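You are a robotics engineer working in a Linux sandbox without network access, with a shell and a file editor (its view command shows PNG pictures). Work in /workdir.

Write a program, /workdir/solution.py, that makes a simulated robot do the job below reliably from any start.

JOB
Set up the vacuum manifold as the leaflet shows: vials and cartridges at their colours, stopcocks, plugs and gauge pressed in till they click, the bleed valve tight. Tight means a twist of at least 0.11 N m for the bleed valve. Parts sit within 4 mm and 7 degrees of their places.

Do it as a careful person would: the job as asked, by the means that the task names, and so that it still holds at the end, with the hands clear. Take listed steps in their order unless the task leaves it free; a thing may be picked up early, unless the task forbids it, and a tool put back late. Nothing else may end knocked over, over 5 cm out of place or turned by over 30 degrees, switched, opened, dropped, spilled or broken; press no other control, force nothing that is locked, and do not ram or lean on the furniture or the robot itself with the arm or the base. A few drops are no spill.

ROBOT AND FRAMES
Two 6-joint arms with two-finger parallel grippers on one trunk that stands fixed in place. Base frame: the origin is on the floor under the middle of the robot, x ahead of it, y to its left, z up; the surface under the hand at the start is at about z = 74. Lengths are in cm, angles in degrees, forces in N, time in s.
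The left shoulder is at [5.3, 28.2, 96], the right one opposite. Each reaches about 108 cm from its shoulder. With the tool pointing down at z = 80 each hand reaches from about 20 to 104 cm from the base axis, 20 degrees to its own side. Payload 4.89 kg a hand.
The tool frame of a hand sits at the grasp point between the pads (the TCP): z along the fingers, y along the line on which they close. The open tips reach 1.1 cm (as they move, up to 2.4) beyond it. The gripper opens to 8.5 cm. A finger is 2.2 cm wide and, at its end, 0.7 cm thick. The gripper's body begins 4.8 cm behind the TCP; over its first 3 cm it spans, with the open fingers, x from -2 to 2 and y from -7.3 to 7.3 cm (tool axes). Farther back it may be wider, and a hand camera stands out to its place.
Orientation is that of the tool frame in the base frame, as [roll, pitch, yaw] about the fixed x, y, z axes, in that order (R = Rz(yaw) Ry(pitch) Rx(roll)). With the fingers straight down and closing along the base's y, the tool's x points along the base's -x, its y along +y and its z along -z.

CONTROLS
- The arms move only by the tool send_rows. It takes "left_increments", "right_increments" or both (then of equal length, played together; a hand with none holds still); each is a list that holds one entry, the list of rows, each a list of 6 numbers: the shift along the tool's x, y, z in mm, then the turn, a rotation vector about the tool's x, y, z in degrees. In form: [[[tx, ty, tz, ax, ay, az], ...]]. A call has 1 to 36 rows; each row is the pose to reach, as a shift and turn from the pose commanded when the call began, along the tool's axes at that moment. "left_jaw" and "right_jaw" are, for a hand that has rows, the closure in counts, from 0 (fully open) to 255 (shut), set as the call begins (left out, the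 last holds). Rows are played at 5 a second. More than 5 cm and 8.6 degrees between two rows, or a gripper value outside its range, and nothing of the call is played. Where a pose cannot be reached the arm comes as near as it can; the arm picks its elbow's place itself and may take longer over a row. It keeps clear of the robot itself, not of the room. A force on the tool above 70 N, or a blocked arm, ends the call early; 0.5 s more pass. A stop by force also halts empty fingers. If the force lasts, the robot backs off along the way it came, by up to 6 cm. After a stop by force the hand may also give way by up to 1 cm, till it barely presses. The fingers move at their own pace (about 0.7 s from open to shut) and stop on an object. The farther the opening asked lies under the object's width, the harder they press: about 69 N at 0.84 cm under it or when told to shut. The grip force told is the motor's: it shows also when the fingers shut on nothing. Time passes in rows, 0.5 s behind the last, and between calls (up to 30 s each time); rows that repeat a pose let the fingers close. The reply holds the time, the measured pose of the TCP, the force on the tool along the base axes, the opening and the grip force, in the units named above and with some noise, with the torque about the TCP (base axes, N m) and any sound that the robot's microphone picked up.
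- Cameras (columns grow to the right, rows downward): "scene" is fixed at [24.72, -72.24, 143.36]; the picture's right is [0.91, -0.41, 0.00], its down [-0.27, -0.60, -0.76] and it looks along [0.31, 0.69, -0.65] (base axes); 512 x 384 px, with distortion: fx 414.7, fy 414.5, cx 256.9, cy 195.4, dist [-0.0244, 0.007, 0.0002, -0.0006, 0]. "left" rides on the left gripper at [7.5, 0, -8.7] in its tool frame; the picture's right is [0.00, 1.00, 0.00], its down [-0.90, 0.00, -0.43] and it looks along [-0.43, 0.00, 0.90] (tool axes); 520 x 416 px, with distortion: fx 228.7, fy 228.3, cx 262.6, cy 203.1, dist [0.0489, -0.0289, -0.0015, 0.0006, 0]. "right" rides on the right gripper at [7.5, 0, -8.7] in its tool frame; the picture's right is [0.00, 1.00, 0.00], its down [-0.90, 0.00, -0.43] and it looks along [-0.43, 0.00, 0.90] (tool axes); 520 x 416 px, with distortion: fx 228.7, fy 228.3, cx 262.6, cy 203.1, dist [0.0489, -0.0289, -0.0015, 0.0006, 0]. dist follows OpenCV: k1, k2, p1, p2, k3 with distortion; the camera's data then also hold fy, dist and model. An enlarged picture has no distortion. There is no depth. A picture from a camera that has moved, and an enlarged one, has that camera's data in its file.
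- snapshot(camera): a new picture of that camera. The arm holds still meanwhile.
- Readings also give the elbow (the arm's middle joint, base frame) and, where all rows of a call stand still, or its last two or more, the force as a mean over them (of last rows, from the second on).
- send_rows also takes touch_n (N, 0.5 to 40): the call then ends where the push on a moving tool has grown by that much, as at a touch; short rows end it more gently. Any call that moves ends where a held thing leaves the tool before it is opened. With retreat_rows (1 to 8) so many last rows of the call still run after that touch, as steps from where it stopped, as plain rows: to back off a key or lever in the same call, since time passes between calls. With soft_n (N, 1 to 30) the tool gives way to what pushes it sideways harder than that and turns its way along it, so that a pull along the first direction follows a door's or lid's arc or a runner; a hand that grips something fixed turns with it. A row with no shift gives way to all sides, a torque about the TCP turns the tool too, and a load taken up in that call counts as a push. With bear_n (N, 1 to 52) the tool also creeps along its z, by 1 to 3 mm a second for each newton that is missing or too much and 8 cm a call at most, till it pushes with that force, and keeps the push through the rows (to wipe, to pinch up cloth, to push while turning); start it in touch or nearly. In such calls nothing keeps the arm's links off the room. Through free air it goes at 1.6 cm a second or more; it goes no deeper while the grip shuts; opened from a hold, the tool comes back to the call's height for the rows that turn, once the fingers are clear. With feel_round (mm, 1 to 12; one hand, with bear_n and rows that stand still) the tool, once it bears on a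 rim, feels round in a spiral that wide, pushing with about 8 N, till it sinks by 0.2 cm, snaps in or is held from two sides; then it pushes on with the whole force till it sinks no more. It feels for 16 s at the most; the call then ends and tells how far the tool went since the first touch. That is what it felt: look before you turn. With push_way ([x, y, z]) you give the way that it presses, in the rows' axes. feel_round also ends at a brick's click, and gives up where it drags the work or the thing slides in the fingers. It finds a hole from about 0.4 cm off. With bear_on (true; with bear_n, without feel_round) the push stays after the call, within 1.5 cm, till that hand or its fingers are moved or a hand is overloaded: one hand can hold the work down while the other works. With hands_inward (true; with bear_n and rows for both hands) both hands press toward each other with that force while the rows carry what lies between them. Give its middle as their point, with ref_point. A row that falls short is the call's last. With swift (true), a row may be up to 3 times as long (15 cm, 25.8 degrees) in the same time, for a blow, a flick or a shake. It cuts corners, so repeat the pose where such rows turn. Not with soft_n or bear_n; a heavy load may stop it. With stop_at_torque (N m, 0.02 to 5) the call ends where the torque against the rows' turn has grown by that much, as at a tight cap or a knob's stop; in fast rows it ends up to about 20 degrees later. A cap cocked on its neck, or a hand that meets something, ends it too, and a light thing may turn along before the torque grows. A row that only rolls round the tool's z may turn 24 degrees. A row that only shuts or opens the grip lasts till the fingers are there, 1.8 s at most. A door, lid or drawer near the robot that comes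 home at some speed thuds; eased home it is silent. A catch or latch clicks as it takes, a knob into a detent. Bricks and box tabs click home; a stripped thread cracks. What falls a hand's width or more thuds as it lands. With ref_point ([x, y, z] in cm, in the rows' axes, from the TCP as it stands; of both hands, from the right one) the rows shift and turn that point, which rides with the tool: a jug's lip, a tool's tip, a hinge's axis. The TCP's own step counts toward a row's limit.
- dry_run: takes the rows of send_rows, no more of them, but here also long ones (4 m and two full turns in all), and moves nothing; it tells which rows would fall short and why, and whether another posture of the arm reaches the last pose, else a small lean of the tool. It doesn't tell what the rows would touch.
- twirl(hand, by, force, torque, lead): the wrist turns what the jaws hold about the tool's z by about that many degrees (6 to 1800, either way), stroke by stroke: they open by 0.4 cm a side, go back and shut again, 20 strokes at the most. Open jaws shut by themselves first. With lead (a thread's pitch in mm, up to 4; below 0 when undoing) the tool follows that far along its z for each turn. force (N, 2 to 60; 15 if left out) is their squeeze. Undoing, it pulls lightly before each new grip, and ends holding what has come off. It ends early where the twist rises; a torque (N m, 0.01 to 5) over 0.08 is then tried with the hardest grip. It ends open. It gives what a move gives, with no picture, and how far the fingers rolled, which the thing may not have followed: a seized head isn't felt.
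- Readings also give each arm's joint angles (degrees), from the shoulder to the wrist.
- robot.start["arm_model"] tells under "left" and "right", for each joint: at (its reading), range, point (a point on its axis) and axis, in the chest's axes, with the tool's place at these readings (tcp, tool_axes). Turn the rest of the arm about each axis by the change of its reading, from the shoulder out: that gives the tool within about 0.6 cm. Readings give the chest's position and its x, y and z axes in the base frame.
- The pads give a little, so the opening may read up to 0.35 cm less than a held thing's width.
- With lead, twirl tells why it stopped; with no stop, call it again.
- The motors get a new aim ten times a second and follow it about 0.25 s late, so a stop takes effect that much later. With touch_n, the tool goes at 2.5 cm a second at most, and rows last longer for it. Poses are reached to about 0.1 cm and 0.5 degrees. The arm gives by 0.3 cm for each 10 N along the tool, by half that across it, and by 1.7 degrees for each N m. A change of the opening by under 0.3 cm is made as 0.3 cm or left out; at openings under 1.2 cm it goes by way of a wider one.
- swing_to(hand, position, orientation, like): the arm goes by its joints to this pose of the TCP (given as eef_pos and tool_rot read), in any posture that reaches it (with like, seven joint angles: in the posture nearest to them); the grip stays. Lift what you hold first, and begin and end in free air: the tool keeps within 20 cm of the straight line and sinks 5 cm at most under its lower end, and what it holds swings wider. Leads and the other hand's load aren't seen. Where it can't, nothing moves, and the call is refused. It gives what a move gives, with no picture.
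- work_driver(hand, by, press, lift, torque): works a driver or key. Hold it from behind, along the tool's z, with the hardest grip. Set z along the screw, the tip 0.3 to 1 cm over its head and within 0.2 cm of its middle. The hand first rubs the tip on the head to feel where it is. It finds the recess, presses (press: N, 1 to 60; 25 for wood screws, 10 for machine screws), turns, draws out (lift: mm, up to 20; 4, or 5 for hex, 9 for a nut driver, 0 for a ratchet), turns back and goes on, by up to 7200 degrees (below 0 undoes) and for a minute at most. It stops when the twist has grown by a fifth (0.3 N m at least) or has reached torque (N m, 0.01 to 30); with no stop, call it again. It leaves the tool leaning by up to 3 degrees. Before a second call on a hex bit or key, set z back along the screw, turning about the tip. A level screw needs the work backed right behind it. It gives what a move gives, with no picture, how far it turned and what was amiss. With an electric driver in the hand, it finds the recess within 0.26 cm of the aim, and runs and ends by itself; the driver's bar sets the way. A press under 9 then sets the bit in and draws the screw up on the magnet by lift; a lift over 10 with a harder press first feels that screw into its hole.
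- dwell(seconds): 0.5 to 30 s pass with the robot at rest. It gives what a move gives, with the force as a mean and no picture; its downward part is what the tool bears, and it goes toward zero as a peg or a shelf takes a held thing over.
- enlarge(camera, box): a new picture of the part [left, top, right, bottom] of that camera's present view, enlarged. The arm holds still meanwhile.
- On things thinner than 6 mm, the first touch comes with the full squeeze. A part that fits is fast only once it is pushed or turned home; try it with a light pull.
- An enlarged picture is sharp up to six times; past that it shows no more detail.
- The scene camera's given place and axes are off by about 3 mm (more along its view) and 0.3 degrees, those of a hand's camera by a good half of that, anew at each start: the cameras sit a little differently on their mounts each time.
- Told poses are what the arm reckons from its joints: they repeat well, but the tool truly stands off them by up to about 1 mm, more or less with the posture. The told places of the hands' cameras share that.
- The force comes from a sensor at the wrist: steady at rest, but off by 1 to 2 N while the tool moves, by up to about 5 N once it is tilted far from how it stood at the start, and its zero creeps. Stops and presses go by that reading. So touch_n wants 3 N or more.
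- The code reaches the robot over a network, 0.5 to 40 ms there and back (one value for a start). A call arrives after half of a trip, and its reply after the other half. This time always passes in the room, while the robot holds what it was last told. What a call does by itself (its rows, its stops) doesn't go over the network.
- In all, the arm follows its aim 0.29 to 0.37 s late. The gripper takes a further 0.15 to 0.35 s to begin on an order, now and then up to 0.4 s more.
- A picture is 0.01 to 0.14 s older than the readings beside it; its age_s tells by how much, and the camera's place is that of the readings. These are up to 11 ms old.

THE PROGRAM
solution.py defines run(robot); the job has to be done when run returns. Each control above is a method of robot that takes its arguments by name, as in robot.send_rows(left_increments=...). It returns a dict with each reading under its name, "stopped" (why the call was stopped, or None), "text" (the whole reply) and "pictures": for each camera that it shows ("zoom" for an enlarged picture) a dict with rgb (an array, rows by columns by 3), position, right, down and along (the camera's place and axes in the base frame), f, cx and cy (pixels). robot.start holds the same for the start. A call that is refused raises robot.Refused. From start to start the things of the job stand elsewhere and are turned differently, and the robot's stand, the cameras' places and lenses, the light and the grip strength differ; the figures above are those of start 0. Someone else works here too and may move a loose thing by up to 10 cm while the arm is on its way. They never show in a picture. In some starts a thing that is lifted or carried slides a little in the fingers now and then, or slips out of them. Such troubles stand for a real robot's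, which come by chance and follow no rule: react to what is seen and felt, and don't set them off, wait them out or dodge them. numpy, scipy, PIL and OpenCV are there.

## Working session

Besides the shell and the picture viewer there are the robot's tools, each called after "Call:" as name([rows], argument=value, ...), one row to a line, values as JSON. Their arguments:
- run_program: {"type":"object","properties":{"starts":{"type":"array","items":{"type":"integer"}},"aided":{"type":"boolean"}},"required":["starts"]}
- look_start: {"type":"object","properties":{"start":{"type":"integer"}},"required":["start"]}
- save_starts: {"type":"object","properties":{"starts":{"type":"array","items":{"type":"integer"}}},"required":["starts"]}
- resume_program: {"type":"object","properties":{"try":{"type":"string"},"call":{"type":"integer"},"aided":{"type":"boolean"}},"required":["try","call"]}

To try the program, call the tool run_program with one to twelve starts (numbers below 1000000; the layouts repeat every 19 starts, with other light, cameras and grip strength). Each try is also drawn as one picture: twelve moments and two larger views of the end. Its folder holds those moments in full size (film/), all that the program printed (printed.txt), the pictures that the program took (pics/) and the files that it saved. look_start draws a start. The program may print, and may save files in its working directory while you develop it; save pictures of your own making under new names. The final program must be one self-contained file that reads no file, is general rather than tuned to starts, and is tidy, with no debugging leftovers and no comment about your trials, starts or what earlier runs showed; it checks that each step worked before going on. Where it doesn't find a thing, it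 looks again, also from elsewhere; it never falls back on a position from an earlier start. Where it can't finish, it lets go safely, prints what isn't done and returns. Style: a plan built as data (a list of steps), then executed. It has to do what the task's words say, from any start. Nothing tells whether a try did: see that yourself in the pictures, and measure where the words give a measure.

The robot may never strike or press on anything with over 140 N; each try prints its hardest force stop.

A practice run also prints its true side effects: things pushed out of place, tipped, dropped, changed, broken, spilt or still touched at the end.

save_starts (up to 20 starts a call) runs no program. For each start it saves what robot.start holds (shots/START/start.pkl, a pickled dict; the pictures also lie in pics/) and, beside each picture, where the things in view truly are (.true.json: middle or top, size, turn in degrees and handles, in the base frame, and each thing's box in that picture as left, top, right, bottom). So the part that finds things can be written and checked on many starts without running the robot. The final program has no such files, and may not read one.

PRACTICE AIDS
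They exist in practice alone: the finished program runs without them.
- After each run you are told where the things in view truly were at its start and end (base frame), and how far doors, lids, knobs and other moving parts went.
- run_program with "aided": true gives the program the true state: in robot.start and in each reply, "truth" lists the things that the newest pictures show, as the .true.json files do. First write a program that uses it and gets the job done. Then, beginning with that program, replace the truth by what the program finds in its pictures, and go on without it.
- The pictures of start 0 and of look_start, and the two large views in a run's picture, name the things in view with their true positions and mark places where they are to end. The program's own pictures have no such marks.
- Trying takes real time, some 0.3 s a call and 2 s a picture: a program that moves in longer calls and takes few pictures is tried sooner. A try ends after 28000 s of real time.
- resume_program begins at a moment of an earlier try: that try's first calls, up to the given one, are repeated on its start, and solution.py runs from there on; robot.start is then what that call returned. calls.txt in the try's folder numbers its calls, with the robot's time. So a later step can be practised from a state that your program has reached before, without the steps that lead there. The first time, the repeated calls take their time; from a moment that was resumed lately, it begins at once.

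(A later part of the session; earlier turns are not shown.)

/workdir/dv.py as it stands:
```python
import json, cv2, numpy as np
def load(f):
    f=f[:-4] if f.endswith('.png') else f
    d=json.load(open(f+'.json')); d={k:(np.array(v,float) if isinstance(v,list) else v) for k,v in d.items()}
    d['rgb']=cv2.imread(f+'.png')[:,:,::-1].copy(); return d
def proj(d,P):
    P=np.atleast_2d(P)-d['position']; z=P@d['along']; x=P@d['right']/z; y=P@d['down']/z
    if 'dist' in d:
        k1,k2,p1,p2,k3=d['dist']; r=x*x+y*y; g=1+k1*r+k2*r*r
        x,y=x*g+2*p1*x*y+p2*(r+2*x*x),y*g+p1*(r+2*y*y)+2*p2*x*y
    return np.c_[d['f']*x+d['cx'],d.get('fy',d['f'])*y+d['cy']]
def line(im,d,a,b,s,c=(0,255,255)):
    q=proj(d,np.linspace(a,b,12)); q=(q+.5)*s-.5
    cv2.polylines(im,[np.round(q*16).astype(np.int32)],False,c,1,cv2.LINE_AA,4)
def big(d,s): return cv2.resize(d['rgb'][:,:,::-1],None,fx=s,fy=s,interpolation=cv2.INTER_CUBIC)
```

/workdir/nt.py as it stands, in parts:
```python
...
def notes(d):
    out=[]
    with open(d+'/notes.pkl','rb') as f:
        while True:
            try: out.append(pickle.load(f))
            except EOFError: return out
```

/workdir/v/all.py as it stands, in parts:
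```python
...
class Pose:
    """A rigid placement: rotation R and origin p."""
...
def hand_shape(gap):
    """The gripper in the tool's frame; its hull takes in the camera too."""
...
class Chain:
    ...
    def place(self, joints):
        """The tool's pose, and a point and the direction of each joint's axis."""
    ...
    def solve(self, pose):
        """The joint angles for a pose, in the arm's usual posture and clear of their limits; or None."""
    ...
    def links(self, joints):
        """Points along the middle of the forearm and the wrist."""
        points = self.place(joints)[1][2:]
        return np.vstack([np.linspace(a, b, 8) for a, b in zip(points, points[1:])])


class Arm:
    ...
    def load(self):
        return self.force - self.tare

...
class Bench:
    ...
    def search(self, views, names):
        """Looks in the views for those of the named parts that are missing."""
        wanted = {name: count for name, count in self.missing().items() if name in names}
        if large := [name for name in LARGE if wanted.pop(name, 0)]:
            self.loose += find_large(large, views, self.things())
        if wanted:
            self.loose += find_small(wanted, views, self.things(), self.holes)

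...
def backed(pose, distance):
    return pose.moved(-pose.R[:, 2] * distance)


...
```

```bash
cd /workdir && cat dev.py && cat t_plan.py && cat > t_body.py <<'E'
from dev import *
import pickle,re
d=pickle.load(open('runs/015_start14/dry.pkl','rb'))
class Rb: start=pickle.load(open('shots/14/start.pkl','rb'))
arm=Arm(Rb,'right')
print(Rb.start['arm_model']['right'])
rows=[]
for R,p,t in d:
    P=Pose(R,p); j=arm.chain.solve(P); L=arm.chain.links(j); pts=arm.chain.place(j)[1]
    k='ok' if 'every' in t else 'body' if 'body' in t else 'other' if 'other arm' in t else 'joint'
    H=P(hand_shape(8.5).hull)
    rows.append((k,j,pts,L,H,t))
for k,j,pts,L,H,t in rows:
    if k in('body',): print(k,j.round(0),'w',pts[3].round(0),pts[4].round(0),pts[5].round(0),'minx %.0f hand %.0f'%(L[:,0].min(),H[:,0].min()),re.search('short by [^;]*',t).group(0))
print()
ok=[r for r in rows if r[0]=='ok']
ok.sort(key=lambda r:np.hypot(r[3][8:,0],r[3][8:,1]).min())
for k,j,pts,L,H,t in ok[:25]: print(k,j.round(0),'w',pts[3].round(0),pts[4].round(0),pts[5].round(0),'minx %.0f hand %.0f'%(L[:,0].min(),H[:,0].min()))
print()
for k,j,pts,L,H,t in rows:
    if k in('joint',): print(k,j.round(0),re.search('joint \d',t).group(0),re.search('short by [^;]*',t).group(0))
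E
python3 t_body.py
```

```text
import glob, json, sys, time, os
_src=''.join(open(f).read() for f in sorted(glob.glob('/workdir/src/[a-z]_*.py')))
exec(compile(_src,'/workdir/v/all.py','exec')); open('/workdir/v/all.py','w').write(_src)
from dv import load
np.set_printoptions(precision=2,suppress=True,linewidth=200)
def told(d): return Pose(np.c_[d['right'],d['down'],d['along']],d['position'])
def ortho_R(P):
    u,_,v=np.linalg.svd(P.R); return Pose(u@v,P.p)
def overlay(view,things,s=2,others=False,gamma=1.0):
    im=cv2.resize(view.raw[:,:,::-1],None,fx=s,fy=s,interpolation=cv2.INTER_CUBIC); im=(255*(im/255.)**gamma).astype(np.uint8)
    for t in things:
        _,at,n,pa,_=view.outline(t,[o for o in things if o is not t] if others else ())
        for a in at: cv2.circle(im,tuple(np.round(((a+.5)*s-.5)*16).astype(int)),10,(255,0,255),-1,cv2.LINE_AA,4)
    return im
def crop(view,things,centre,half,size=300,gamma=1.0):
    c=view.project(centre); h=half*view.scale(centre); s=size/(2*h)
    M=np.array([[s,0,size/2-s*c[0]],[0,s,size/2-s*c[1]]])
    im=cv2.warpAffine(view.raw[:,:,::-1],M,(size,size),flags=cv2.INTER_CUBIC); im=(255*(im/255.)**gamma).astype(np.uint8)
    for t in things:
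        _,at,n,pa,_=view.outline(t,[o for o in things if o is not t])
        for a in at: cv2.circle(im,tuple(np.round((M@np.r_[a,1])*16).astype(int)),12,(255,0,255),-1,cv2.LINE_AA,4)
    return im
def sheet(ims,cols,out='/workdir/v/a.png'):
    h=max(i.shape[0] for i in ims); w=max(i.shape[1] for i in ims); M=np.zeros((-(-len(ims)//cols)*h,cols*w,3),np.uint8)
    for k,i in enumerate(ims): M[(k//cols)*h:(k//cols)*h+i.shape[0],(k%cols)*w:(k%cols)*w+i.shape[1]]=i
    cv2.imwrite(out,M)
def truth(s):
    T={}
    for c in ['scene','right','left']:
        for t in json.load(open(f'/workdir/shots/{s}/pics/000_{c}.true.json'))['things']: T[(t['name'],tuple(t['centre']))]=t
    return list(T.values())
from dev import *
import pickle
class R: start=pickle.load(open('shots/0/start.pkl','rb'))
def desc(p):
    t=p.part.pose@p.grasp.pose; g=p.goal.pose@p.grasp.pose
    return '%s %s(%.0f)%s c%.1f sl%.0f %.0f>%.0f ex%d'%(p.arm.side[0],p.part.name,angle(p.part.axis,Z),'' if p.goal.final else ' REST(%.0f)'%angle(p.goal.pose.R[:,2],Z),p.cost,angle(p.grasp.pose.R[:,2],-Z),angle(t.R[:,2],-Z),angle(g.R[:,2],-Z),len(p.exit))
for s in map(int,sys.argv[1:]):
    A=[Thing(n,Pose(r,p)) for n,r,p in pickle.load(open(f'v/all{s}.pkl','rb'))]
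    b=Bench(R); b.loose=[t for t in A if t.name in PARTS]; b.fixed=[t for t in A if t.name not in PARTS]
    for t in A:   # rest on table
        low=t.pose(t.shape.hull)[:,2].min()
        if low<74.2 and t.name!='leaflet': t.pose=t.pose.moved(Z*(74-low))
    b.area=cv2.convexHull(np.float32([t.pose.p[:2] for t in A])); out=[]; t0=time.time()
    for step in build_plan(dict(zip(COLOURS[::-1],SLOTS)))[:-4]:
        for k in range(4):
            parts=[t for t in b.loose if t.name==step.part]; t1=time.time()
            if not parts: out.append(step.part+' missing'); break
            try: p=plan_move(b,step,parts)
            except Trouble as e: out.append('!!!'+str(e)); break
            if not p.goal.final or p.cost>1.3 or s==0 or time.time()-t1>8 or p.arm.sign*p.part.middle[1]<-10: out.append(desc(p)+' %.0fs'%(time.time()-t1))
            p.part.pose=p.goal.pose
            if p.goal.final:
                if p.part.name in LARGE: p.part.pose=Pose(b.fixed[0].pose.R,p.goal.pose.p)
                b.settle(p.part,step.label); break
        if not b.named(step.base): break
        if out and (out[-1].startswith('!!!') or out[-1].endswith('missing')):
            b.fixed.append(Thing(step.part,b.named(step.base)[0].pose@Pose(turn(Z,180),step.seat))); b.loose=[t for t in b.loose if t not in parts[:1]]; out[-1]+='.'; out.append('')
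    print(s,'%.0fs'%(time.time()-t0),' | '.join(out),flush=True)
{'at': [18.36, 9.08, 0.0, 82.51, 91.62, 89.98, 18.42], 'range': [[-170.0, 170.0], [-95.0, 112.0], [0.0, 0.0], [2.0, 164.0], [-66.0, 273.0], [-170.0, 170.0], [-175.0, 175.0]], 'point': [[6.0, -42.0, 0.0], [1.65, -28.9, 0.0], [1.65, -28.9, 0.0], [12.15, -39.22, 41.97], [49.34, -26.88, 40.88], [45.34, -14.83, 40.88], [54.83, -11.67, 30.88]], 'axis': [[0.0, 0.0, 1.0], [-0.315, 0.9491, 0.0], [0.0, 0.0, 0.0], [-0.315, 0.9491, 0.0], [0.315, -0.9491, 0.0], [-0.9491, -0.315, -0.0003], [0.0002, 0.0005, -1.0]], 'slides': [False, False, False, False, False, False, False], 'tcp': [54.83, -11.67, 16.67], 'tool_axes': [[-1.0, 0.0011, -0.0002], [0.0011, 1.0, 0.0005], [0.0002, 0.0005, -1.0]]}
body [  50.   57.   99.  186.  158. -122.] w [39. -2. 83.] [29.  6. 83.] [43.  8. 85.] minx 29 hand 36 short by 3.5 cm and 22.0 degrees
body [  53.   57.  100.  202.  144. -141.] w [36. -1. 83.] [26.  6. 83.] [39. 10. 86.] minx 26 hand 33 short by 5.2 cm and 31.0 degrees
body [  59.   48.   93.  172.  154. -123.] w [34.  7. 94.] [23. 13. 94.] [36. 18. 95.] minx 21 hand 29 short by 4.5 cm and 25.0 degrees
body [  64.   45.   99.  168.  159. -115.] w [28.  6. 94.] [17. 11. 94.] [30. 17. 95.] minx 17 hand 23 short by 4.2 cm and 22.0 degrees
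body [  49.   41.  120.  187.  164. -118.] w [ 32. -11.  91.] [23. -2. 91.] [37. -1. 93.] minx 23 hand 30 short by 1.8 cm and 21.0 degrees
body [  43.   47.  144.  255.  147. -158.] w [ 23. -25.  87.] [ 14. -16.  87.] [ 27. -16.  93.] minx 14 hand 20 short by 4.7 cm and 42.0 degrees
body [ 16.  61. 147. 265.  54. 159.] w [ 24. -36.  82.] [ 21. -24.  82.] [ 31. -15.  86.] minx 21 hand 25 short by 0.9 cm and 4.0 degrees
body [-37.  61. 158. 234.  31. 107.] w [ 16. -49.  86.] [ 24. -39.  86.] [ 38. -38.  84.] minx 16 hand 31 short by 1.8 cm and 9.0 degrees
body [  33.   49.  129.  214.  148. -130.] w [ 34. -23.  85.] [ 27. -13.  85.] [ 41. -14.  86.] minx 27 hand 34 short by 2.3 cm and 17.0 degrees
body [  70.   45.  112.  205.  154. -140.] w [21.  1. 90.] [ 9.  5. 90.] [21. 11. 94.] minx 9 hand 14 short by 7.4 cm and 38.0 degrees
body [  56.   14.  149.  174.  151. -103.] w [ 18. -23. 100.] [  7. -16. 100.] [ 20. -12.  97.] minx 7 hand 13 short by 1.4 cm and 9.0 degrees
body [ 58.  28. 119. 140. 156. -83.] w [ 27.  -7. 101.] [ 16.   0. 101.] [29.  3. 96.] minx 16 hand 22 short by 0.5 cm and 4.0 degrees

ok [ 66.  37. 112. 137. 143. -75.] w [24.  0. 96.] [13.  5. 96.] [24. 10. 88.] minx 13 hand 17
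ok [ 57.  10. 137. 145. 142. -88.] w [ 21. -17. 105.] [ 10. -10. 105.] [22. -6. 99.] minx 9 hand 16
ok [  61.   40.  118.  177.  139. -114.] w [26. -5. 92.] [15.  1. 92.] [27.  7. 89.] minx 15 hand 20
ok [  53.    6.  134.  152.  121. -112.] w [ 23. -18. 108.] [ 13. -11. 108.] [ 24.  -4. 102.] minx 8 hand 18
ok [ 62.  33. 107. 134. 120. -79.] w [ 28.   1. 102.] [ 17.   7. 102.] [25. 13. 92.] minx 16 hand 19
ok [ 57.  37. 116. 119. 139. -49.] w [29. -5. 95.] [18.  2. 95.] [27.  2. 84.] minx 18 hand 21
ok [  53.   24.  120.  171.  125. -132.] w [ 30.  -9. 103.] [ 20.  -2. 103.] [ 32.   5. 100.] minx 16 hand 25
ok [  49.   48.  128.  208.  135. -132.] w [ 28. -15.  85.] [19. -7. 85.] [32. -2. 85.] minx 19 hand 25
ok [ 57.  36. 113. 116. 134. -46.] w [30. -4. 96.] [20.  3. 96.] [28.  3. 85.] minx 19 hand 22
ok [  49.   33.  127.  178.  114. -129.] w [ 29. -14.  95.] [20. -6. 95.] [31.  1. 89.] minx 20 hand 25
ok [  48.   20.  130.  160.  104. -124.] w [ 28. -16. 102.] [ 19.  -8. 102.] [28. -1. 94.] minx 15 hand 23
ok [ 46.  33. 134. 108. 156. -30.] w [ 28. -18.  94.] [19. -9. 94.] [ 27. -14.  83.] minx 19 hand 21
ok [ 55.  34. 112. 156. 100.  46.] w [32. -4. 98.] [21.  3. 98.] [29. 11. 90.] minx 19 hand 20
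ok [ 51.  41. 120. 202.  78. 167.] w [ 31. -10.  91.] [21. -2. 91.] [29. 10. 90.] minx 21 hand 22
ok [  43.   37.  139.  200.  124. -128.] w [ 26. -22.  91.] [ 17. -13.  91.] [30. -8. 87.] minx 17 hand 24
ok [  42.    5.  148.  169.  136. -112.] w [ 22. -27. 103.] [ 13. -17. 103.] [ 27. -15. 100.] minx 8 hand 20
ok [  47.    9.  122.  140.  101. -128.] w [ 30. -15. 112.] [ 21.  -7. 112.] [ 30.   0. 104.] minx 10 hand 25
ok [  45.    9.  130.  156.  115. -125.] w [ 29. -19. 108.] [ 20. -10. 108.] [ 31.  -4. 102.] minx 10 hand 25
ok [ 48.  30. 123. 138. 128. -66.] w [ 31. -12.  98.] [22. -4. 98.] [32. -3. 87.] minx 20 hand 26
ok [ 56.  21. 103. 120. 103. -73.] w [ 32.  -2. 114.] [ 22.   5. 114.] [ 29.  11. 104.] minx 14 hand 23
ok [ 59.  37. 103. 137. 105. -79.] w [ 32.   2. 100.] [ 21.   8. 100.] [28. 15. 90.] minx 18 hand 22
ok [ 41.  33. 141. 212.  79. 166.] w [ 26. -24.  92.] [ 18. -14.  92.] [27. -3. 91.] minx 18 hand 22
ok [ 54.  21. 106. 131. 109.  77.] w [ 33.  -4. 112.] [ 23.   3. 112.] [ 32.  10. 103.] minx 14 hand 23
ok [ 42.  22. 134. 163.  92.  15.] w [ 29. -20.  99.] [ 21. -11.  99.] [29. -4. 91.] minx 18 hand 20
ok [  40.   46.  137.  215.  131. -134.] w [ 28. -23.  87.] [ 19. -13.  87.] [ 33. -10.  86.] minx 19 hand 26

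joint [-24. -24. 148. 130.  87. 158.] joint 6 short by 3.5 cm and 19.0 degrees
joint [  27.   27.  112.  140.   90. -165.] joint 6 short by 2.3 cm and 17.0 degrees
joint [  20.   18.  134.  141.   88. -168.] joint 6 short by 2.8 cm and 17.0 degrees
joint [  57.   45.   87.  134.   92. -142.] joint 6 short by 10.6 cm and 34.0 degrees
joint [  43.   42.   83.  117.   86. -151.] joint 6 short by 6.6 cm and 30.0 degrees
joint [  53.   43.   97.  163.  114. -136.] joint 6 short by 8.5 cm and 40.0 degrees
joint [  56.   55.   91.  214.  124. -167.] joint 6 short by 4.0 cm and 18.0 degrees
joint [  67.   54.   97.  179.  133. -128.] joint 6 short by 11.1 cm and 42.0 degrees
joint [  56.   57.   90.  189.  117. -153.] joint 6 short by 7.4 cm and 27.0 degrees
joint [  27.   19.  102.  106.   85. -161.] joint 6 short by 2.4 cm and 22.0 degrees
joint [  49.   40.  109.  172.  103. -152.] joint 6 short by 6.1 cm and 26.0 degrees
joint [  31.   31.  150.  208.   96. -168.] joint 6 short by 2.3 cm and 13.0 degrees
joint [  62.   45.  116.  191.  126. -133.] joint 6 short by 8.6 cm and 38.0 degrees
joint [  54.   45.   95.  168.  110. -147.] joint 6 short by 7.8 cm and 31.0 degrees
joint [  48.   33.  143.  202.  109. -147.] joint 6 short by 5.5 cm and 28.0 degrees
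joint [  23.   16.  137.  146.   87. -161.] joint 6 short by 4.0 cm and 23.0 degrees
joint [  41.   28.  111.  137.   90. -163.] joint 6 short by 3.8 cm and 18.0 degrees
joint [  55.   18.  125.  174.  101. -163.] joint 6 short by 4.0 cm and 16.0 degrees
joint [  64.   49.  135.  232.  133. -148.] joint 6 short by 5.5 cm and 26.0 degrees
joint [  27.   31.  140.  198.  101. -159.] joint 6 short by 3.0 cm and 22.0 degrees
joint [  49.   28.   90.  107.   78. -133.] joint 6 short by 10.0 cm and 45.0 degrees
joint [  36.   25.  143.  185.  101. -149.] joint 6 short by 4.9 cm and 28.0 degrees
joint [  49.   60.   86.  191.  115. -157.] joint 6 short by 6.2 cm and 25.0 degrees
joint [  22.    6.  138.  170.   98. -164.] joint 6 short by 1.3 cm and 17.0 degrees
joint [  45.   29.  141.  190.  106. -144.] joint 6 short by 5.8 cm and 31.0 degrees
joint [  60.   44.  125.  209.  108. -159.] joint 6 short by 5.4 cm and 19.0 degrees
joint [  46.   33.   93.  146.  101. -153.] joint 6 short by 5.3 cm and 27.0 degrees
joint [  46.   49.   81.  149.  104. -145.] joint 6 short by 7.6 cm and 34.0 degrees
joint [  21.   33.  106.  126.   86. -163.] joint 6 short by 2.8 cm and 22.0 degrees
joint [  39.   34.   85.  126.   92. -167.] joint 6 short by 2.8 cm and 16.0 degrees
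joint [  36.   36.  110.  156.   96. -151.] joint 6 short by 4.9 cm and 30.0 degrees
joint [  32.   33.  108.  156.   96. -158.] joint 6 short by 3.3 cm and 24.0 degrees
joint [  29.   22.  105.  138.   95. -154.] joint 6 short by 2.4 cm and 28.0 degrees
joint [  60.   45.  104.  185.  108. -157.] joint 6 short by 6.7 cm and 22.0 degrees
joint [  49.   31.  153.  242.  115. -165.] joint 6 short by 2.5 cm and 15.0 degrees
joint [  29.   30.  123.  165.   93. -165.] joint 6 short by 2.6 cm and 17.0 degrees
joint [  36.   -1.  129.  127.   90. -163.] joint 6 short by 3.1 cm and 17.0 degrees
joint [  35.   40.   87.  118.   88. -165.] joint 6 short by 3.3 cm and 18.0 degrees
joint [  32.   15.  120.  155.   99. -157.] joint 6 short by 2.2 cm and 23.0 degrees
joint [  37.   17.  143.  178.  101. -148.] joint 6 short by 4.7 cm and 29.0 degrees/workdir/t_body.py:21: SyntaxWarning: invalid escape sequence '\d'
  if k in('joint',): print(k,j.round(0),re.search('joint \d',t).group(0),re.search('short by [^;]*',t).group(0))
```

```bash
cd /workdir && cat > t_body.py <<'E'
from dev import *
import pickle,re
d=pickle.load(open('runs/015_start14/dry.pkl','rb'))
class Rb: start=pickle.load(open('shots/14/start.pkl','rb'))
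arm=Arm(Rb,'right')
rows=[]
def seg(H,a,b):
    t=np.clip((H-a)@(b-a)/((b-a)@(b-a)),0,1); return np.linalg.norm(H-a-t[:,None]*(b-a),axis=1).min()
for R,p,t in d:
    P=Pose(R,p); j=arm.chain.solve(P); pts=arm.chain.place(j)[1]
    k='ok' if 'every' in t else 'body' if 'body' in t else 'other' if 'other arm' in t else 'joint'
    H=P(hand_shape(8.5).hull)
    if k in('ok','body'): rows.append((seg(H,pts[2],pts[3]),seg(H,pts[1],pts[2]),k,j,pts[4]))
rows.sort(key=lambda r:r[0])
for i,r in enumerate(rows):
    if i<40 or r[2]=='body': print(i,'%.1f %.1f'%r[:2],r[2],r[3].round(0),r[4].round(0))
E
python3 t_body.py; grep -n -B12 -A6 "robot's body" runs/014_start14/printed.txt | cut -c1-260 | head -80
```

```text
0 2.1 29.1 ok [ 46.  33. 134. 108. 156. -30.] [19. -9. 94.]
1 2.8 39.9 ok [ 29.  40. 106. 108. 150. -48.] [43. -7. 96.]
2 3.3 31.6 ok [  7.  33. 106.  61. 149. -11.] [ 53. -23. 102.]
3 3.4 37.1 ok [ 47.  54.  58.  59. 147. -32.] [ 44.  19. 106.]
4 3.5 41.9 ok [ 52.  48.  97. 114. 148. -56.] [28.  9. 93.]
5 3.9 39.2 ok [ 31.  42. 108. 110. 143. -44.] [41. -6. 94.]
6 4.1 33.9 body [  49.   41.  120.  187.  164. -118.] [23. -2. 91.]
7 4.4 34.8 ok [ 17.  33. 117. 101. 140. -34.] [ 43. -16.  98.]
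8 4.5 24.5 ok [ 46.  74.  22.  18. 121.  -6.] [ 52.  24. 104.]
9 4.6 38.1 ok [ 57.  37. 116. 119. 139. -49.] [18.  2. 95.]
10 4.7 39.6 body [  64.   45.   99.  168.  159. -115.] [17. 11. 94.]
11 4.7 36.3 body [  50.   57.   99.  186.  158. -122.] [29.  6. 83.]
12 4.9 42.6 ok [ 52.  57.  73. 108. 155. -65.] [36. 18. 93.]
13 5.0 43.1 ok [ 53.  53.  58.  92. 144. -66.] [ 38.  22. 107.]
14 5.0 31.9 ok [ 28.  35. 115.  88. 138. -21.] [ 38. -10.  96.]
15 5.0 43.4 ok [ 60.  55.  79. 115. 145. -67.] [25. 19. 93.]
16 5.1 18.5 body [  43.   47.  144.  255.  147. -158.] [ 14. -16.  87.]
17 5.2 34.3 body [  70.   45.  112.  205.  154. -140.] [ 9.  5. 90.]
18 5.2 40.3 ok [ 24.  38. 103. 105. 136. -46.] [47. -9. 99.]
19 5.3 37.6 ok [ 53.  53.  55.  66. 136. -38.] [ 38.  23. 109.]
20 5.3 37.2 ok [ 44.  34. 120. 123. 135. -50.] [27. -4. 96.]
21 5.3 40.8 body [  59.   48.   93.  172.  154. -123.] [23. 13. 94.]
22 5.4 42.5 ok [ 29.  44. 106. 133. 144. -70.] [43. -7. 93.]
23 5.5 38.6 ok [ 57.  36. 113. 116. 134. -46.] [20.  3. 96.]
24 5.6 23.3 ok [ 46.  76.  19.  14. 111.  -3.] [ 52.  25. 103.]
25 5.6 26.6 body [  56.   14.  149.  174.  151. -103.] [  7. -16. 100.]
26 5.6 25.0 ok [  4.   6. 130.  97. 134. -41.] [ 37. -26. 110.]
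27 5.7 39.2 body [ 58.  28. 119. 140. 156. -83.] [ 16.   0. 101.]
28 5.7 35.2 ok [ 39.  35. 133. 152. 144. -72.] [ 23. -11.  93.]
29 6.0 39.7 ok [ 17.  40. 119. 145. 147. -74.] [ 42. -17.  92.]
30 6.1 33.0 ok [ 45.  45.  76.  51. 131. -14.] [ 41.  13. 106.]
31 6.2 34.2 ok [ 44.  34. 119. 108. 130. -34.] [27. -3. 97.]
32 6.2 42.1 ok [ 66.  37. 112. 137. 143. -75.] [13.  5. 96.]
33 6.2 30.5 body [  33.   49.  129.  214.  148. -130.] [ 27. -13.  85.]
34 6.2 39.3 ok [ 10.  40. 119. 158. 151. -88.] [ 44. -22.  92.]
35 6.6 36.7 body [  53.   57.  100.  202.  144. -141.] [26.  6. 83.]
36 6.7 37.6 ok [ 13.  22. 123. 135. 151. -79.] [ 40. -20. 103.]
37 6.8 38.7 ok [ 48.  30. 123. 138. 128. -66.] [22. -4. 98.]
38 6.8 45.2 ok [ 45.  46.  95. 132. 136. -76.] [35.  6. 95.]
39 6.9 28.3 ok [   8.    9.  146.  165.  144. -102.] [ 27. -26. 102.]
441 13.7 19.8 body [ 16.  61. 147. 265.  54. 159.] [ 21. -24.  82.]
637 16.9 18.4 body [-37.  61. 158. 234.  31. 107.] [ 24. -39.  86.]
258-   t1366 r [36.83  1.21 76.88] F [-2.5  0.5 -0.8] gap 2.16/0N | stops so far: 1, the hardest at 70 N
259-   t1370 r [35.22 -0.35 81.88] F [-1.6  0.4 -1.4] gap 2.16/0N | stops so far: 1, the hardest at 70 N
260-   t1375 r [44.32 -5.83 88.01] F [-1.4 -0.9 -0.3] gap 2.16/0N | stops so far: 1, the hardest at 70 N
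261-   t1377 r [35.29  3.2  87.93] F [-0.9 -1.9 -0.2] gap 2.16/0N | stops so far: 1, the hardest at 70 N
262-   t1380 r [44.3  12.21 88.05] F [-1.9 -1.6  0.1] gap 2.16/0N | stops so far: 1, the hardest at 70 N
263-   t1385 r [60.72  4.75 93.58] F [-1.9 -1.4 -0.1] gap 2.16/0N | stops so far: 1, the hardest at 70 N
264-   t1388 r [51.81 13.74 93.71] F [-1.1 -1.5  0. ] gap 2.16/0N | stops so far: 1, the hardest at 70 N
265-   t1390 r [60.82 22.75 93.64] F [-1.9 -1.9 -0.5] gap 2.16/0N | stops so far: 1, the hardest at 70 N
266-  > right stopcock [38.86  3.43 74.61] tilt 90 -> SEAT c1.5 slant 42 handtilt 48>42 ex1
267-   t1396 r [33.99 -0.7  79.93] F [-2.3  0.8 -0.5] gap 3.24/0N | stops so far: 1, the hardest at 70 N
268- [63] last stopcock m0.80 tip shift [-0.01  0.   -0.  ] turn [-0.   0.   0.1] err [ 0.06 -0.06  0.03] tilt 90/90 yaw 130/-140
269-   t1397 r [35.14  0.33 78.66] F [-2.3  0.6 -1.1] gap 3.24/0N | stops so far: 1, the hardest at 70 N
270:   t1400 r [36.06  1.1  77.48] F [-2.3  0.  -0.7] gap 3.24/0N | right hand out of reach, approached as far as the arm can: row 8 (row 8: the arm would meet the robot's body; short by 0.6 cm and 0.0 degrees) / stops so far: 1, the hardest at 70 N
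271-  the fingers met something on their way to the stopcock
272-!! RECOVER 3
273-   t1403 r [34.35 -0.33 82.51] F [-2.1  1.  -1.3] gap 3.24/0N | stops so far: 1, the hardest at 70 N
274-   t1408 r [44.38 -5.61 88.02] F [-1.4 -0.8  0. ] gap 3.24/0N | stops so far: 1, the hardest at 70 N
275-   t1411 r [35.31  3.45 88.03] F [-1.3 -2.1  0.1] gap 3.24/0N | stops so far: 1, the hardest at 70 N
276-   t1413 r [44.28 12.49 87.98] F [-1.4 -2.1  0. ] gap 3.24/0N | stops so far: 1, the hardest at 70 N
277-   plan 9s
278-  > right stopcock [38.89  3.41 74.54] tilt 90 -> REST [41.35  3.   74.64] c0.9 slant 42 handtilt 48>48 ex1
279-   t1426 r [34.48 -0.32 79.89] F [-2.4  0.7 -0.5] gap 3.24/0N | stops so far: 1, the hardest at 70 N
280- [64] last stopcock m0.81 tip shift [-0.05  0.05 -0.03] turn [-0.1 -0.   0.1] err [ 0.07 -0.05 -0.  ] tilt 90/90 yaw 130/-140
281-   t1427 r [35.56  0.68 78.54] F [-2.1  0.5 -0.4] gap 3.24/0N | stops so far: 1, the hardest at 70 N
282:   t1430 r [36.87  1.73 77.07] F [-2.7  0.1 -0.7] gap 3.24/0N | right hand out of reach, approached as far as the arm can: row 9 (row 9: the arm would meet the robot's body; short by 0.4 cm and 0.0 degrees) / stops so far: 1, the hardest at 70 N
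283-  the fingers met something on their way to the stopcock
284-!! RECOVER 4
285-   t1433 r [35.15  0.29 82.13] F [-2.5  0.9 -1.3] gap 3.24/0N | stops so far: 1, the hardest at 70 N
286-   t1438 r [44.42 -5.53 87.97] F [-1.1 -1.  -0.1] gap 3.24/0N | stops so far: 1, the hardest at 70 N
287-   t1441 r [35.32  3.44 87.97] F [-1.2 -1.1 -0.3] gap 3.24/0N | stops so far: 1, the hardest at 70 N
288-   t1444 r [44.39 12.44 88.07] F [-2.  -1.2 -0.4] gap 3.24/0N | stops so far: 1, the hardest at 70 N
```

```bash
cd /workdir && cat nt.py && cat > t_body2.py <<'E'
from dev import *
import pickle,re
from nt import notes
class Rb: start=pickle.load(open('shots/14/start.pkl','rb'))
arm=Arm(Rb,'right')
N=notes('runs/014_start14')
for n in (N.values() if isinstance(N,dict) else N):
    if n['n'] in (61,62,63,64,65,66) :
        P=Pose(*n['tool']); j=arm.chain.solve(backed(P,-3.5))
        print(n['n'],n['tag'],P.p,j, None if j is None else arm.chain.place(j)[1][2:].round(0).tolist())
E
python3 t_body2.py; sed -n 245,260p runs/014_start14/printed.txt | cut -c1-300
```

```text
import pickle
def notes(d):
    out=[]
    with open(d+'/notes.pkl','rb') as f:
        while True:
            try: out.append(pickle.load(f))
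            except EOFError: return out
61 hold [40.72  4.7  78.76] [ 40.18  33.94 110.15 143.93  90.32  -4.82] [[24.0, -26.0, 131.0], [41.0, -11.0, 100.0], [33.0, -2.0, 100.0], [41.0, 5.0, 89.0]]
62 last [34.38 -1.39 79.96] [ 36.63  46.53 141.95 236.07  83.71  -5.91] [[30.0, -23.0, 125.0], [26.0, -26.0, 86.0], [18.0, -16.0, 86.0], [29.0, -7.0, 87.0]]
63 last [33.99 -0.7  79.93] [ 40.24  46.66 140.62 235.49  89.83   0.02] [[29.0, -22.0, 125.0], [25.0, -25.0, 86.0], [17.0, -15.0, 86.0], [28.0, -6.0, 87.0]]
64 last [34.48 -0.32 79.89] [ 40.25  46.42 139.73 234.16  89.94   0.03] [[29.0, -22.0, 125.0], [26.0, -24.0, 86.0], [18.0, -15.0, 86.0], [28.0, -5.0, 87.0]]
65 last [35.44  0.52 80.78] [ 40.19  35.44 137.15 208.4   89.74  -0.09] [[24.0, -26.0, 131.0], [28.0, -22.0, 92.0], [20.0, -13.0, 92.0], [31.0, -4.0, 89.0]]
66 hold [37.43  3.29 78.92] [ 51.24  39.23 123.99 188.14 117.46  44.93] [[22.0, -21.0, 129.0], [29.0, -12.0, 91.0], [19.0, -4.0, 91.0], [31.0, 3.0, 88.0]]
 [60] last stopcock m0.89 tip shift [-0.04 -0.04 -0.02] turn [-0.  0.  0.] err [0.03 0.03 0.01] tilt 90/90 yaw -78/12
    grip tcp [ 44.17 -28.9   76.57] L [ 0.2  1.1 -0.7] gap 0.49/57
 [61] hold stopcock m0.87 tip shift [ 0.   -0.01  0.  ] turn [ 0.4 -0.1 -0.1] err [ 0.   -0.06  0.09] tilt 90/90 yaw 135/-135
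   t1336 r [40.74  4.72 76.58] F [-1.1 -1.6  1.3] gap 0.49/57N | stopped in row 14 (right hand): TOUCH
    touch 0.05 tip [40.68  4.63 74.69] L [0.3 0.  1. ] gap 0.49/57
    press 1 tip [40.68  4.62 74.68] L [-0.3 -0.5  5.3] gap 0.49/58
    relax tip [40.69  4.63 74.68] L [ 0.  -0.1  2.9] gap 0.49/58
  > right stopcock [38.83  3.14 74.56] tilt 90 -> SEAT c1.6 slant 42 handtilt 48>42 ex1
 [62] last stopcock m0.82 tip shift [-0.06  0.04 -0.03] turn [0.  0.  0.1] err [ 0.01 -0.01  0.02] tilt 90/90 yaw 135/-135
   t1364 r [36.83  1.21 76.88] F [-2.7  0.2  0.4] gap 1.32/61N | stops so far: 1, the hardest at 70 N / stopped in row 2 (right hand): the force on the tool passed its limit at 70 N (the readings are from after the stop); the commanded pose is now the measured one
    grip tcp [36.83  1.21 76.88] L [-1.3  1.8  0.1] gap 1.32/61
  the fingers missed the stopcock
!! RECOVER 2
   t1366 r [36.83  1.21 76.88] F [-2.5  0.5 -0.8] gap 2.16/0N | stops so far: 1, the hardest at 70 N
   t1370 r [35.22 -0.35 81.88] F [-1.6  0.4 -1.4] gap 2.16/0N | stops so far: 1, the hardest at 70 N
   t1375 r [44.32 -5.83 88.01] F [-1.4 -0.9 -0.3] gap 2.16/0N | stops so far: 1, the hardest at 70 N
```

```bash
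cd /workdir && cp -r src src_ctx5 && cat > t_body.py <<'E'
from dev import *
import pickle,re,collections
d=pickle.load(open('runs/015_start14/dry.pkl','rb'))
class Rb: start=pickle.load(open('shots/14/start.pkl','rb'))
arm=Arm(Rb,'right')
c=collections.Counter()
for R,p,t in d:
    P=Pose(R,p); j=arm.chain.solve(P); L=arm.chain.links(j)
    k='ok' if 'every' in t else 'body' if 'body' in t else 'other' if 'other arm' in t else 'joint'
    good= 25<j[4]<140 and (L[:,0]+np.maximum(L[:,2]-92,0)).min()>23
    c[k,good]+=1
print(c)
E
python3 t_body.py; grep -h -A1 -E "grip tcp" runs/014_start*/printed.txt | grep -E "gap 1\.[6-9]./[4-7]" | wc -l; for s in 0 3 12 14; do echo == $s; grep -E "^  > |grip tcp|touch |RECOVER|^  [a-z]" runs/014_start$s/printed.txt | awk '/> .* stopcock/{p=1} /> .* cartridge/{p=0} p' | sed -E 's/tcp \[[^]]*\] L \[[^]]*\]//; s/tip \[[^]]*\] L \[[^]]*\]//; s/ +/ /g' | cut -c1-110 | tr '\n' ' ' | sed 's/ > /\n>/g'; echo; done
```

```text
Counter({('ok', np.True_): 592, ('ok', np.False_): 50, ('joint', np.True_): 31, ('body', np.False_): 12, ('joint', np.False_): 9, ('other', np.False_): 5, ('other', np.True_): 1})
28
== 0

>right stopcock [ 49.96 -17.72 74.53] tilt 90 -> SEAT c0.9 slant 54 handtilt 36>54 ex1  grip gap 1.90/69  touch 1.29 gap 1.90/69  grip gap 1.29/69 
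>right stopcock [ 48.29 -37.98 74.58] tilt 91 -> SEAT c1.4 slant 42 handtilt 49>42 ex1  grip gap 1.90/68  touch 1.79 gap 1.90/69  grip gap 1.29/69 
>right stopcock [ 62.29 -30.25 74.58] tilt 90 -> REST [ 46.66 -10.34 74.64] c1.5 slant 90 handtilt 0>0 ex1  grip gap 4.73/66  touch 0.07 gap 4.73/66 
>right stopcock [ 45.21 -12.25 74.6 ] tilt 91 -> SEAT c0.9 slant 54 handtilt 37>54 ex1  grip gap 1.90/69  touch 1.30 gap 1.90/69  grip gap 1.29/69 
>right stopcock [ 50.62 -34.54 74.58] tilt 91 -> REST [ 47.35 -12. 74.64] c1.4 slant 110 handtilt 19>20 ex1  grip gap 1.90/69  touch 0.03 gap 1.90/68 
>right stopcock [ 45.02 -11.75 74.57] tilt 90 -> SEAT c1.5 slant 42 handtilt 48>42 ex1  grip gap 1.90/69  touch 1.31 gap 1.90/68  there is no way to turn the stopcock !! RECOVER 1  grip gap 1.29/69 
== 3

>right stopcock [ 54.5 -21.75 77.27] tilt 0 -> SEAT c0.2 slant 0 handtilt 0>0 ex1  grip gap 1.27/80  touch 1.33 gap 1.27/80 
>right stopcock [ 69.65 -12.3 74.56] tilt 90 -> REST [46.66 -4.34 74.64] c1.1 slant 90 handtilt 0>0 ex1  grip gap 0.49/76  touch 0.02 gap 0.49/76 
>right stopcock [45.15 -6.28 74.54] tilt 89 -> SEAT c1.0 slant 42 handtilt 47>42 ex1  grip gap 1.92/79  touch 1.39 gap 1.92/80  grip gap 1.27/79 
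>right stopcock [ 64.12 -28.04 74.59] tilt 90 -> REST [46.66 -4.34 74.64] c1.0 slant 110 handtilt 20>20 ex1  grip gap 1.92/79  touch 0.05 gap 1.92/80 
>right stopcock [45.17 -6.22 74.56] tilt 90 -> SEAT c1.0 slant 42 handtilt 48>42 ex1  grip gap 1.92/80  touch 1.40 gap 1.92/80  grip gap 1.27/80 
>right stopcock [ 61.97 -17.33 74.53] tilt 90 -> REST [47.35 -6. 74.64] c1.0 slant 66 handtilt 24>24 ex1  grip gap 1.92/80  touch 0.06 gap 1.92/80 
>right stopcock [45.02 -6.28 74.56] tilt 90 -> SEAT c1.3 slant 42 handtilt 48>42 ex1  grip gap 1.92/80  touch 1.48 gap 1.92/80  grip gap 1.27/80 
== 12

>right stopcock [ 62.13 -41.83 74.53] tilt 90 -> SEAT c0.8 slant 54 handtilt 36>54 ex1  the stopcock is no longer where it was !! RECOVER 2 
>right stopcock [ 61.43 -51.18 74.61] tilt 90 -> SEAT c0.8 slant 54 handtilt 36>54 ex1  grip gap 1.94/64  touch 1.26 gap 1.94/64  grip gap 1.29/64 
>right stopcock [ 71.03 -49.79 74.59] tilt 90 -> SEAT c1.3 slant 42 handtilt 48>42 ex1  grip gap 1.94/64  touch 1.28 gap 1.94/64  grip gap 1.29/63 
>right stopcock [ 61.43 -31.48 74.58] tilt 90 -> REST [ 58.66 -19.34 74.64] c1.4 slant 90 handtilt 0>0 ex1  grip gap 0.49/60  touch 0.04 gap 0.49/60 
>right stopcock [ 57.13 -21.2 74.61] tilt 91 -> SEAT c1.0 slant 54 handtilt 37>54 ex1  grip gap 1.94/63  touch 1.37 gap 1.94/64  grip gap 1.29/64 
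>right stopcock [ 67.89 -22.64 74.94] tilt 90 -> REST [ 58.66 -19.34 74.65] c2.3 slant 90 handtilt 0>0 ex1  grip gap 4.67/62  the stopcock slipped out of the fingers !! RECOVER 3 
>right stopcock [ 60.51 -25.57 74.58] tilt 90 -> REST [ 58.66 -19.34 74.64] c1.4 slant 78 handtilt 12>12 ex1  grip gap 1.94/64  the stopcock slipped out of the fingers !! RECOVER 4 
>right stopcock [ 53.6 -17.96 74.56] tilt 90 -> REST [ 59.35 -21. 74.64] c1.2 slant 110 handtilt 20>20 ex1  grip gap 1.94/63  touch 0.03 gap 1.94/64 
>right stopcock [ 56.93 -20.75 74.63] tilt 90 -> SEAT c1.5 slant 42 handtilt 48>42 ex1  grip gap 1.94/64  the stopcock has slid too far in the fingers !! RECOVER 5 
>right stopcock [ 57.16 -20.64 74.62] tilt 90 -> SEAT c1.6 slant 42 handtilt 48>42 ex1  grip gap 1.94/63  touch 1.81 gap 1.94/64  grip gap 1.29/64 
== 14

>right stopcock [ 35.92 -36.95 74.57] tilt 90 -> SEAT c0.9 slant 42 handtilt 48>42 ex1  grip gap 1.92/60  touch 1.78 gap 1.92/61 
>right stopcock [ 56.12 -24.7 74.63] tilt 91 -> REST [40.66 -4.34 74.64] c1.3 slant 91 handtilt 0>1 ex1  grip gap 4.67/59  touch 0.08 gap 4.67/59 
>right stopcock [39.22 -6.28 74.58] tilt 90 -> SEAT c1.5 slant 54 handtilt 36>54 ex1  grip gap 1.92/60  touch 1.17 gap 1.92/61  there is no way to turn the stopcock !! RECOVER 1  grip gap 1.27/61 
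>right stopcock [ 58.47 -16.3 74.63] tilt 91 -> REST [41.35 -6. 74.64] c1.1 slant 78 handtilt 13>12 ex1  grip gap 1.92/60  touch 0.09 gap 1.92/61 
>right stopcock [39.03 -6.4 74.61] tilt 90 -> SEAT c0.9 slant 42 handtilt 48>42 ex1  grip gap 1.92/60  touch 1.39 gap 1.92/61  grip gap 1.27/61 
>right stopcock [ 46.68 -28.7 74.59] tilt 90 -> REST [40.66 4.66 74.64] c1.4 slant 90 handtilt 0>0 ex1  grip gap 0.49/57  touch 0.05 gap 0.49/57 
>right stopcock [38.83 3.14 74.56] tilt 90 -> SEAT c1.6 slant 42 handtilt 48>42 ex1  grip gap 1.32/61  the fingers missed the stopcock !! RECOVER 2 
>right stopcock [38.86 3.43 74.61] tilt 90 -> SEAT c1.5 slant 42 handtilt 48>42 ex1  the fingers met something on their way to the stopcock !! RECOVER 3 
>right stopcock [38.89 3.41 74.54] tilt 90 -> REST [41.35 3. 74.64] c0.9 slant 42 handtilt 48>48 ex1  the fingers met something on their way to the stopcock !! RECOVER 4 
>right stopcock [38.86 3.4 74.59] tilt 90 -> REST [41.35 3. 74.64] c0.9 slant 54 handtilt 36>36 ex1  grip gap 1.92/61  touch 0.07 gap 1.92/61 
>right stopcock [39.03 3.27 74.54] tilt 90 -> REST [41.35 3. 74.64] c1.0 slant 54 handtilt 36>36 ex1  grip gap 1.92/60  touch 0.02 gap 1.92/61 
>right stopcock [39.02 3.19 74.61] tilt 90 -> SEAT c1.6 slant 42 handtilt 48>42 ex1  grip gap 1.92/61  touch 1.31 gap 1.92/61  grip gap 1.27/61 
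```

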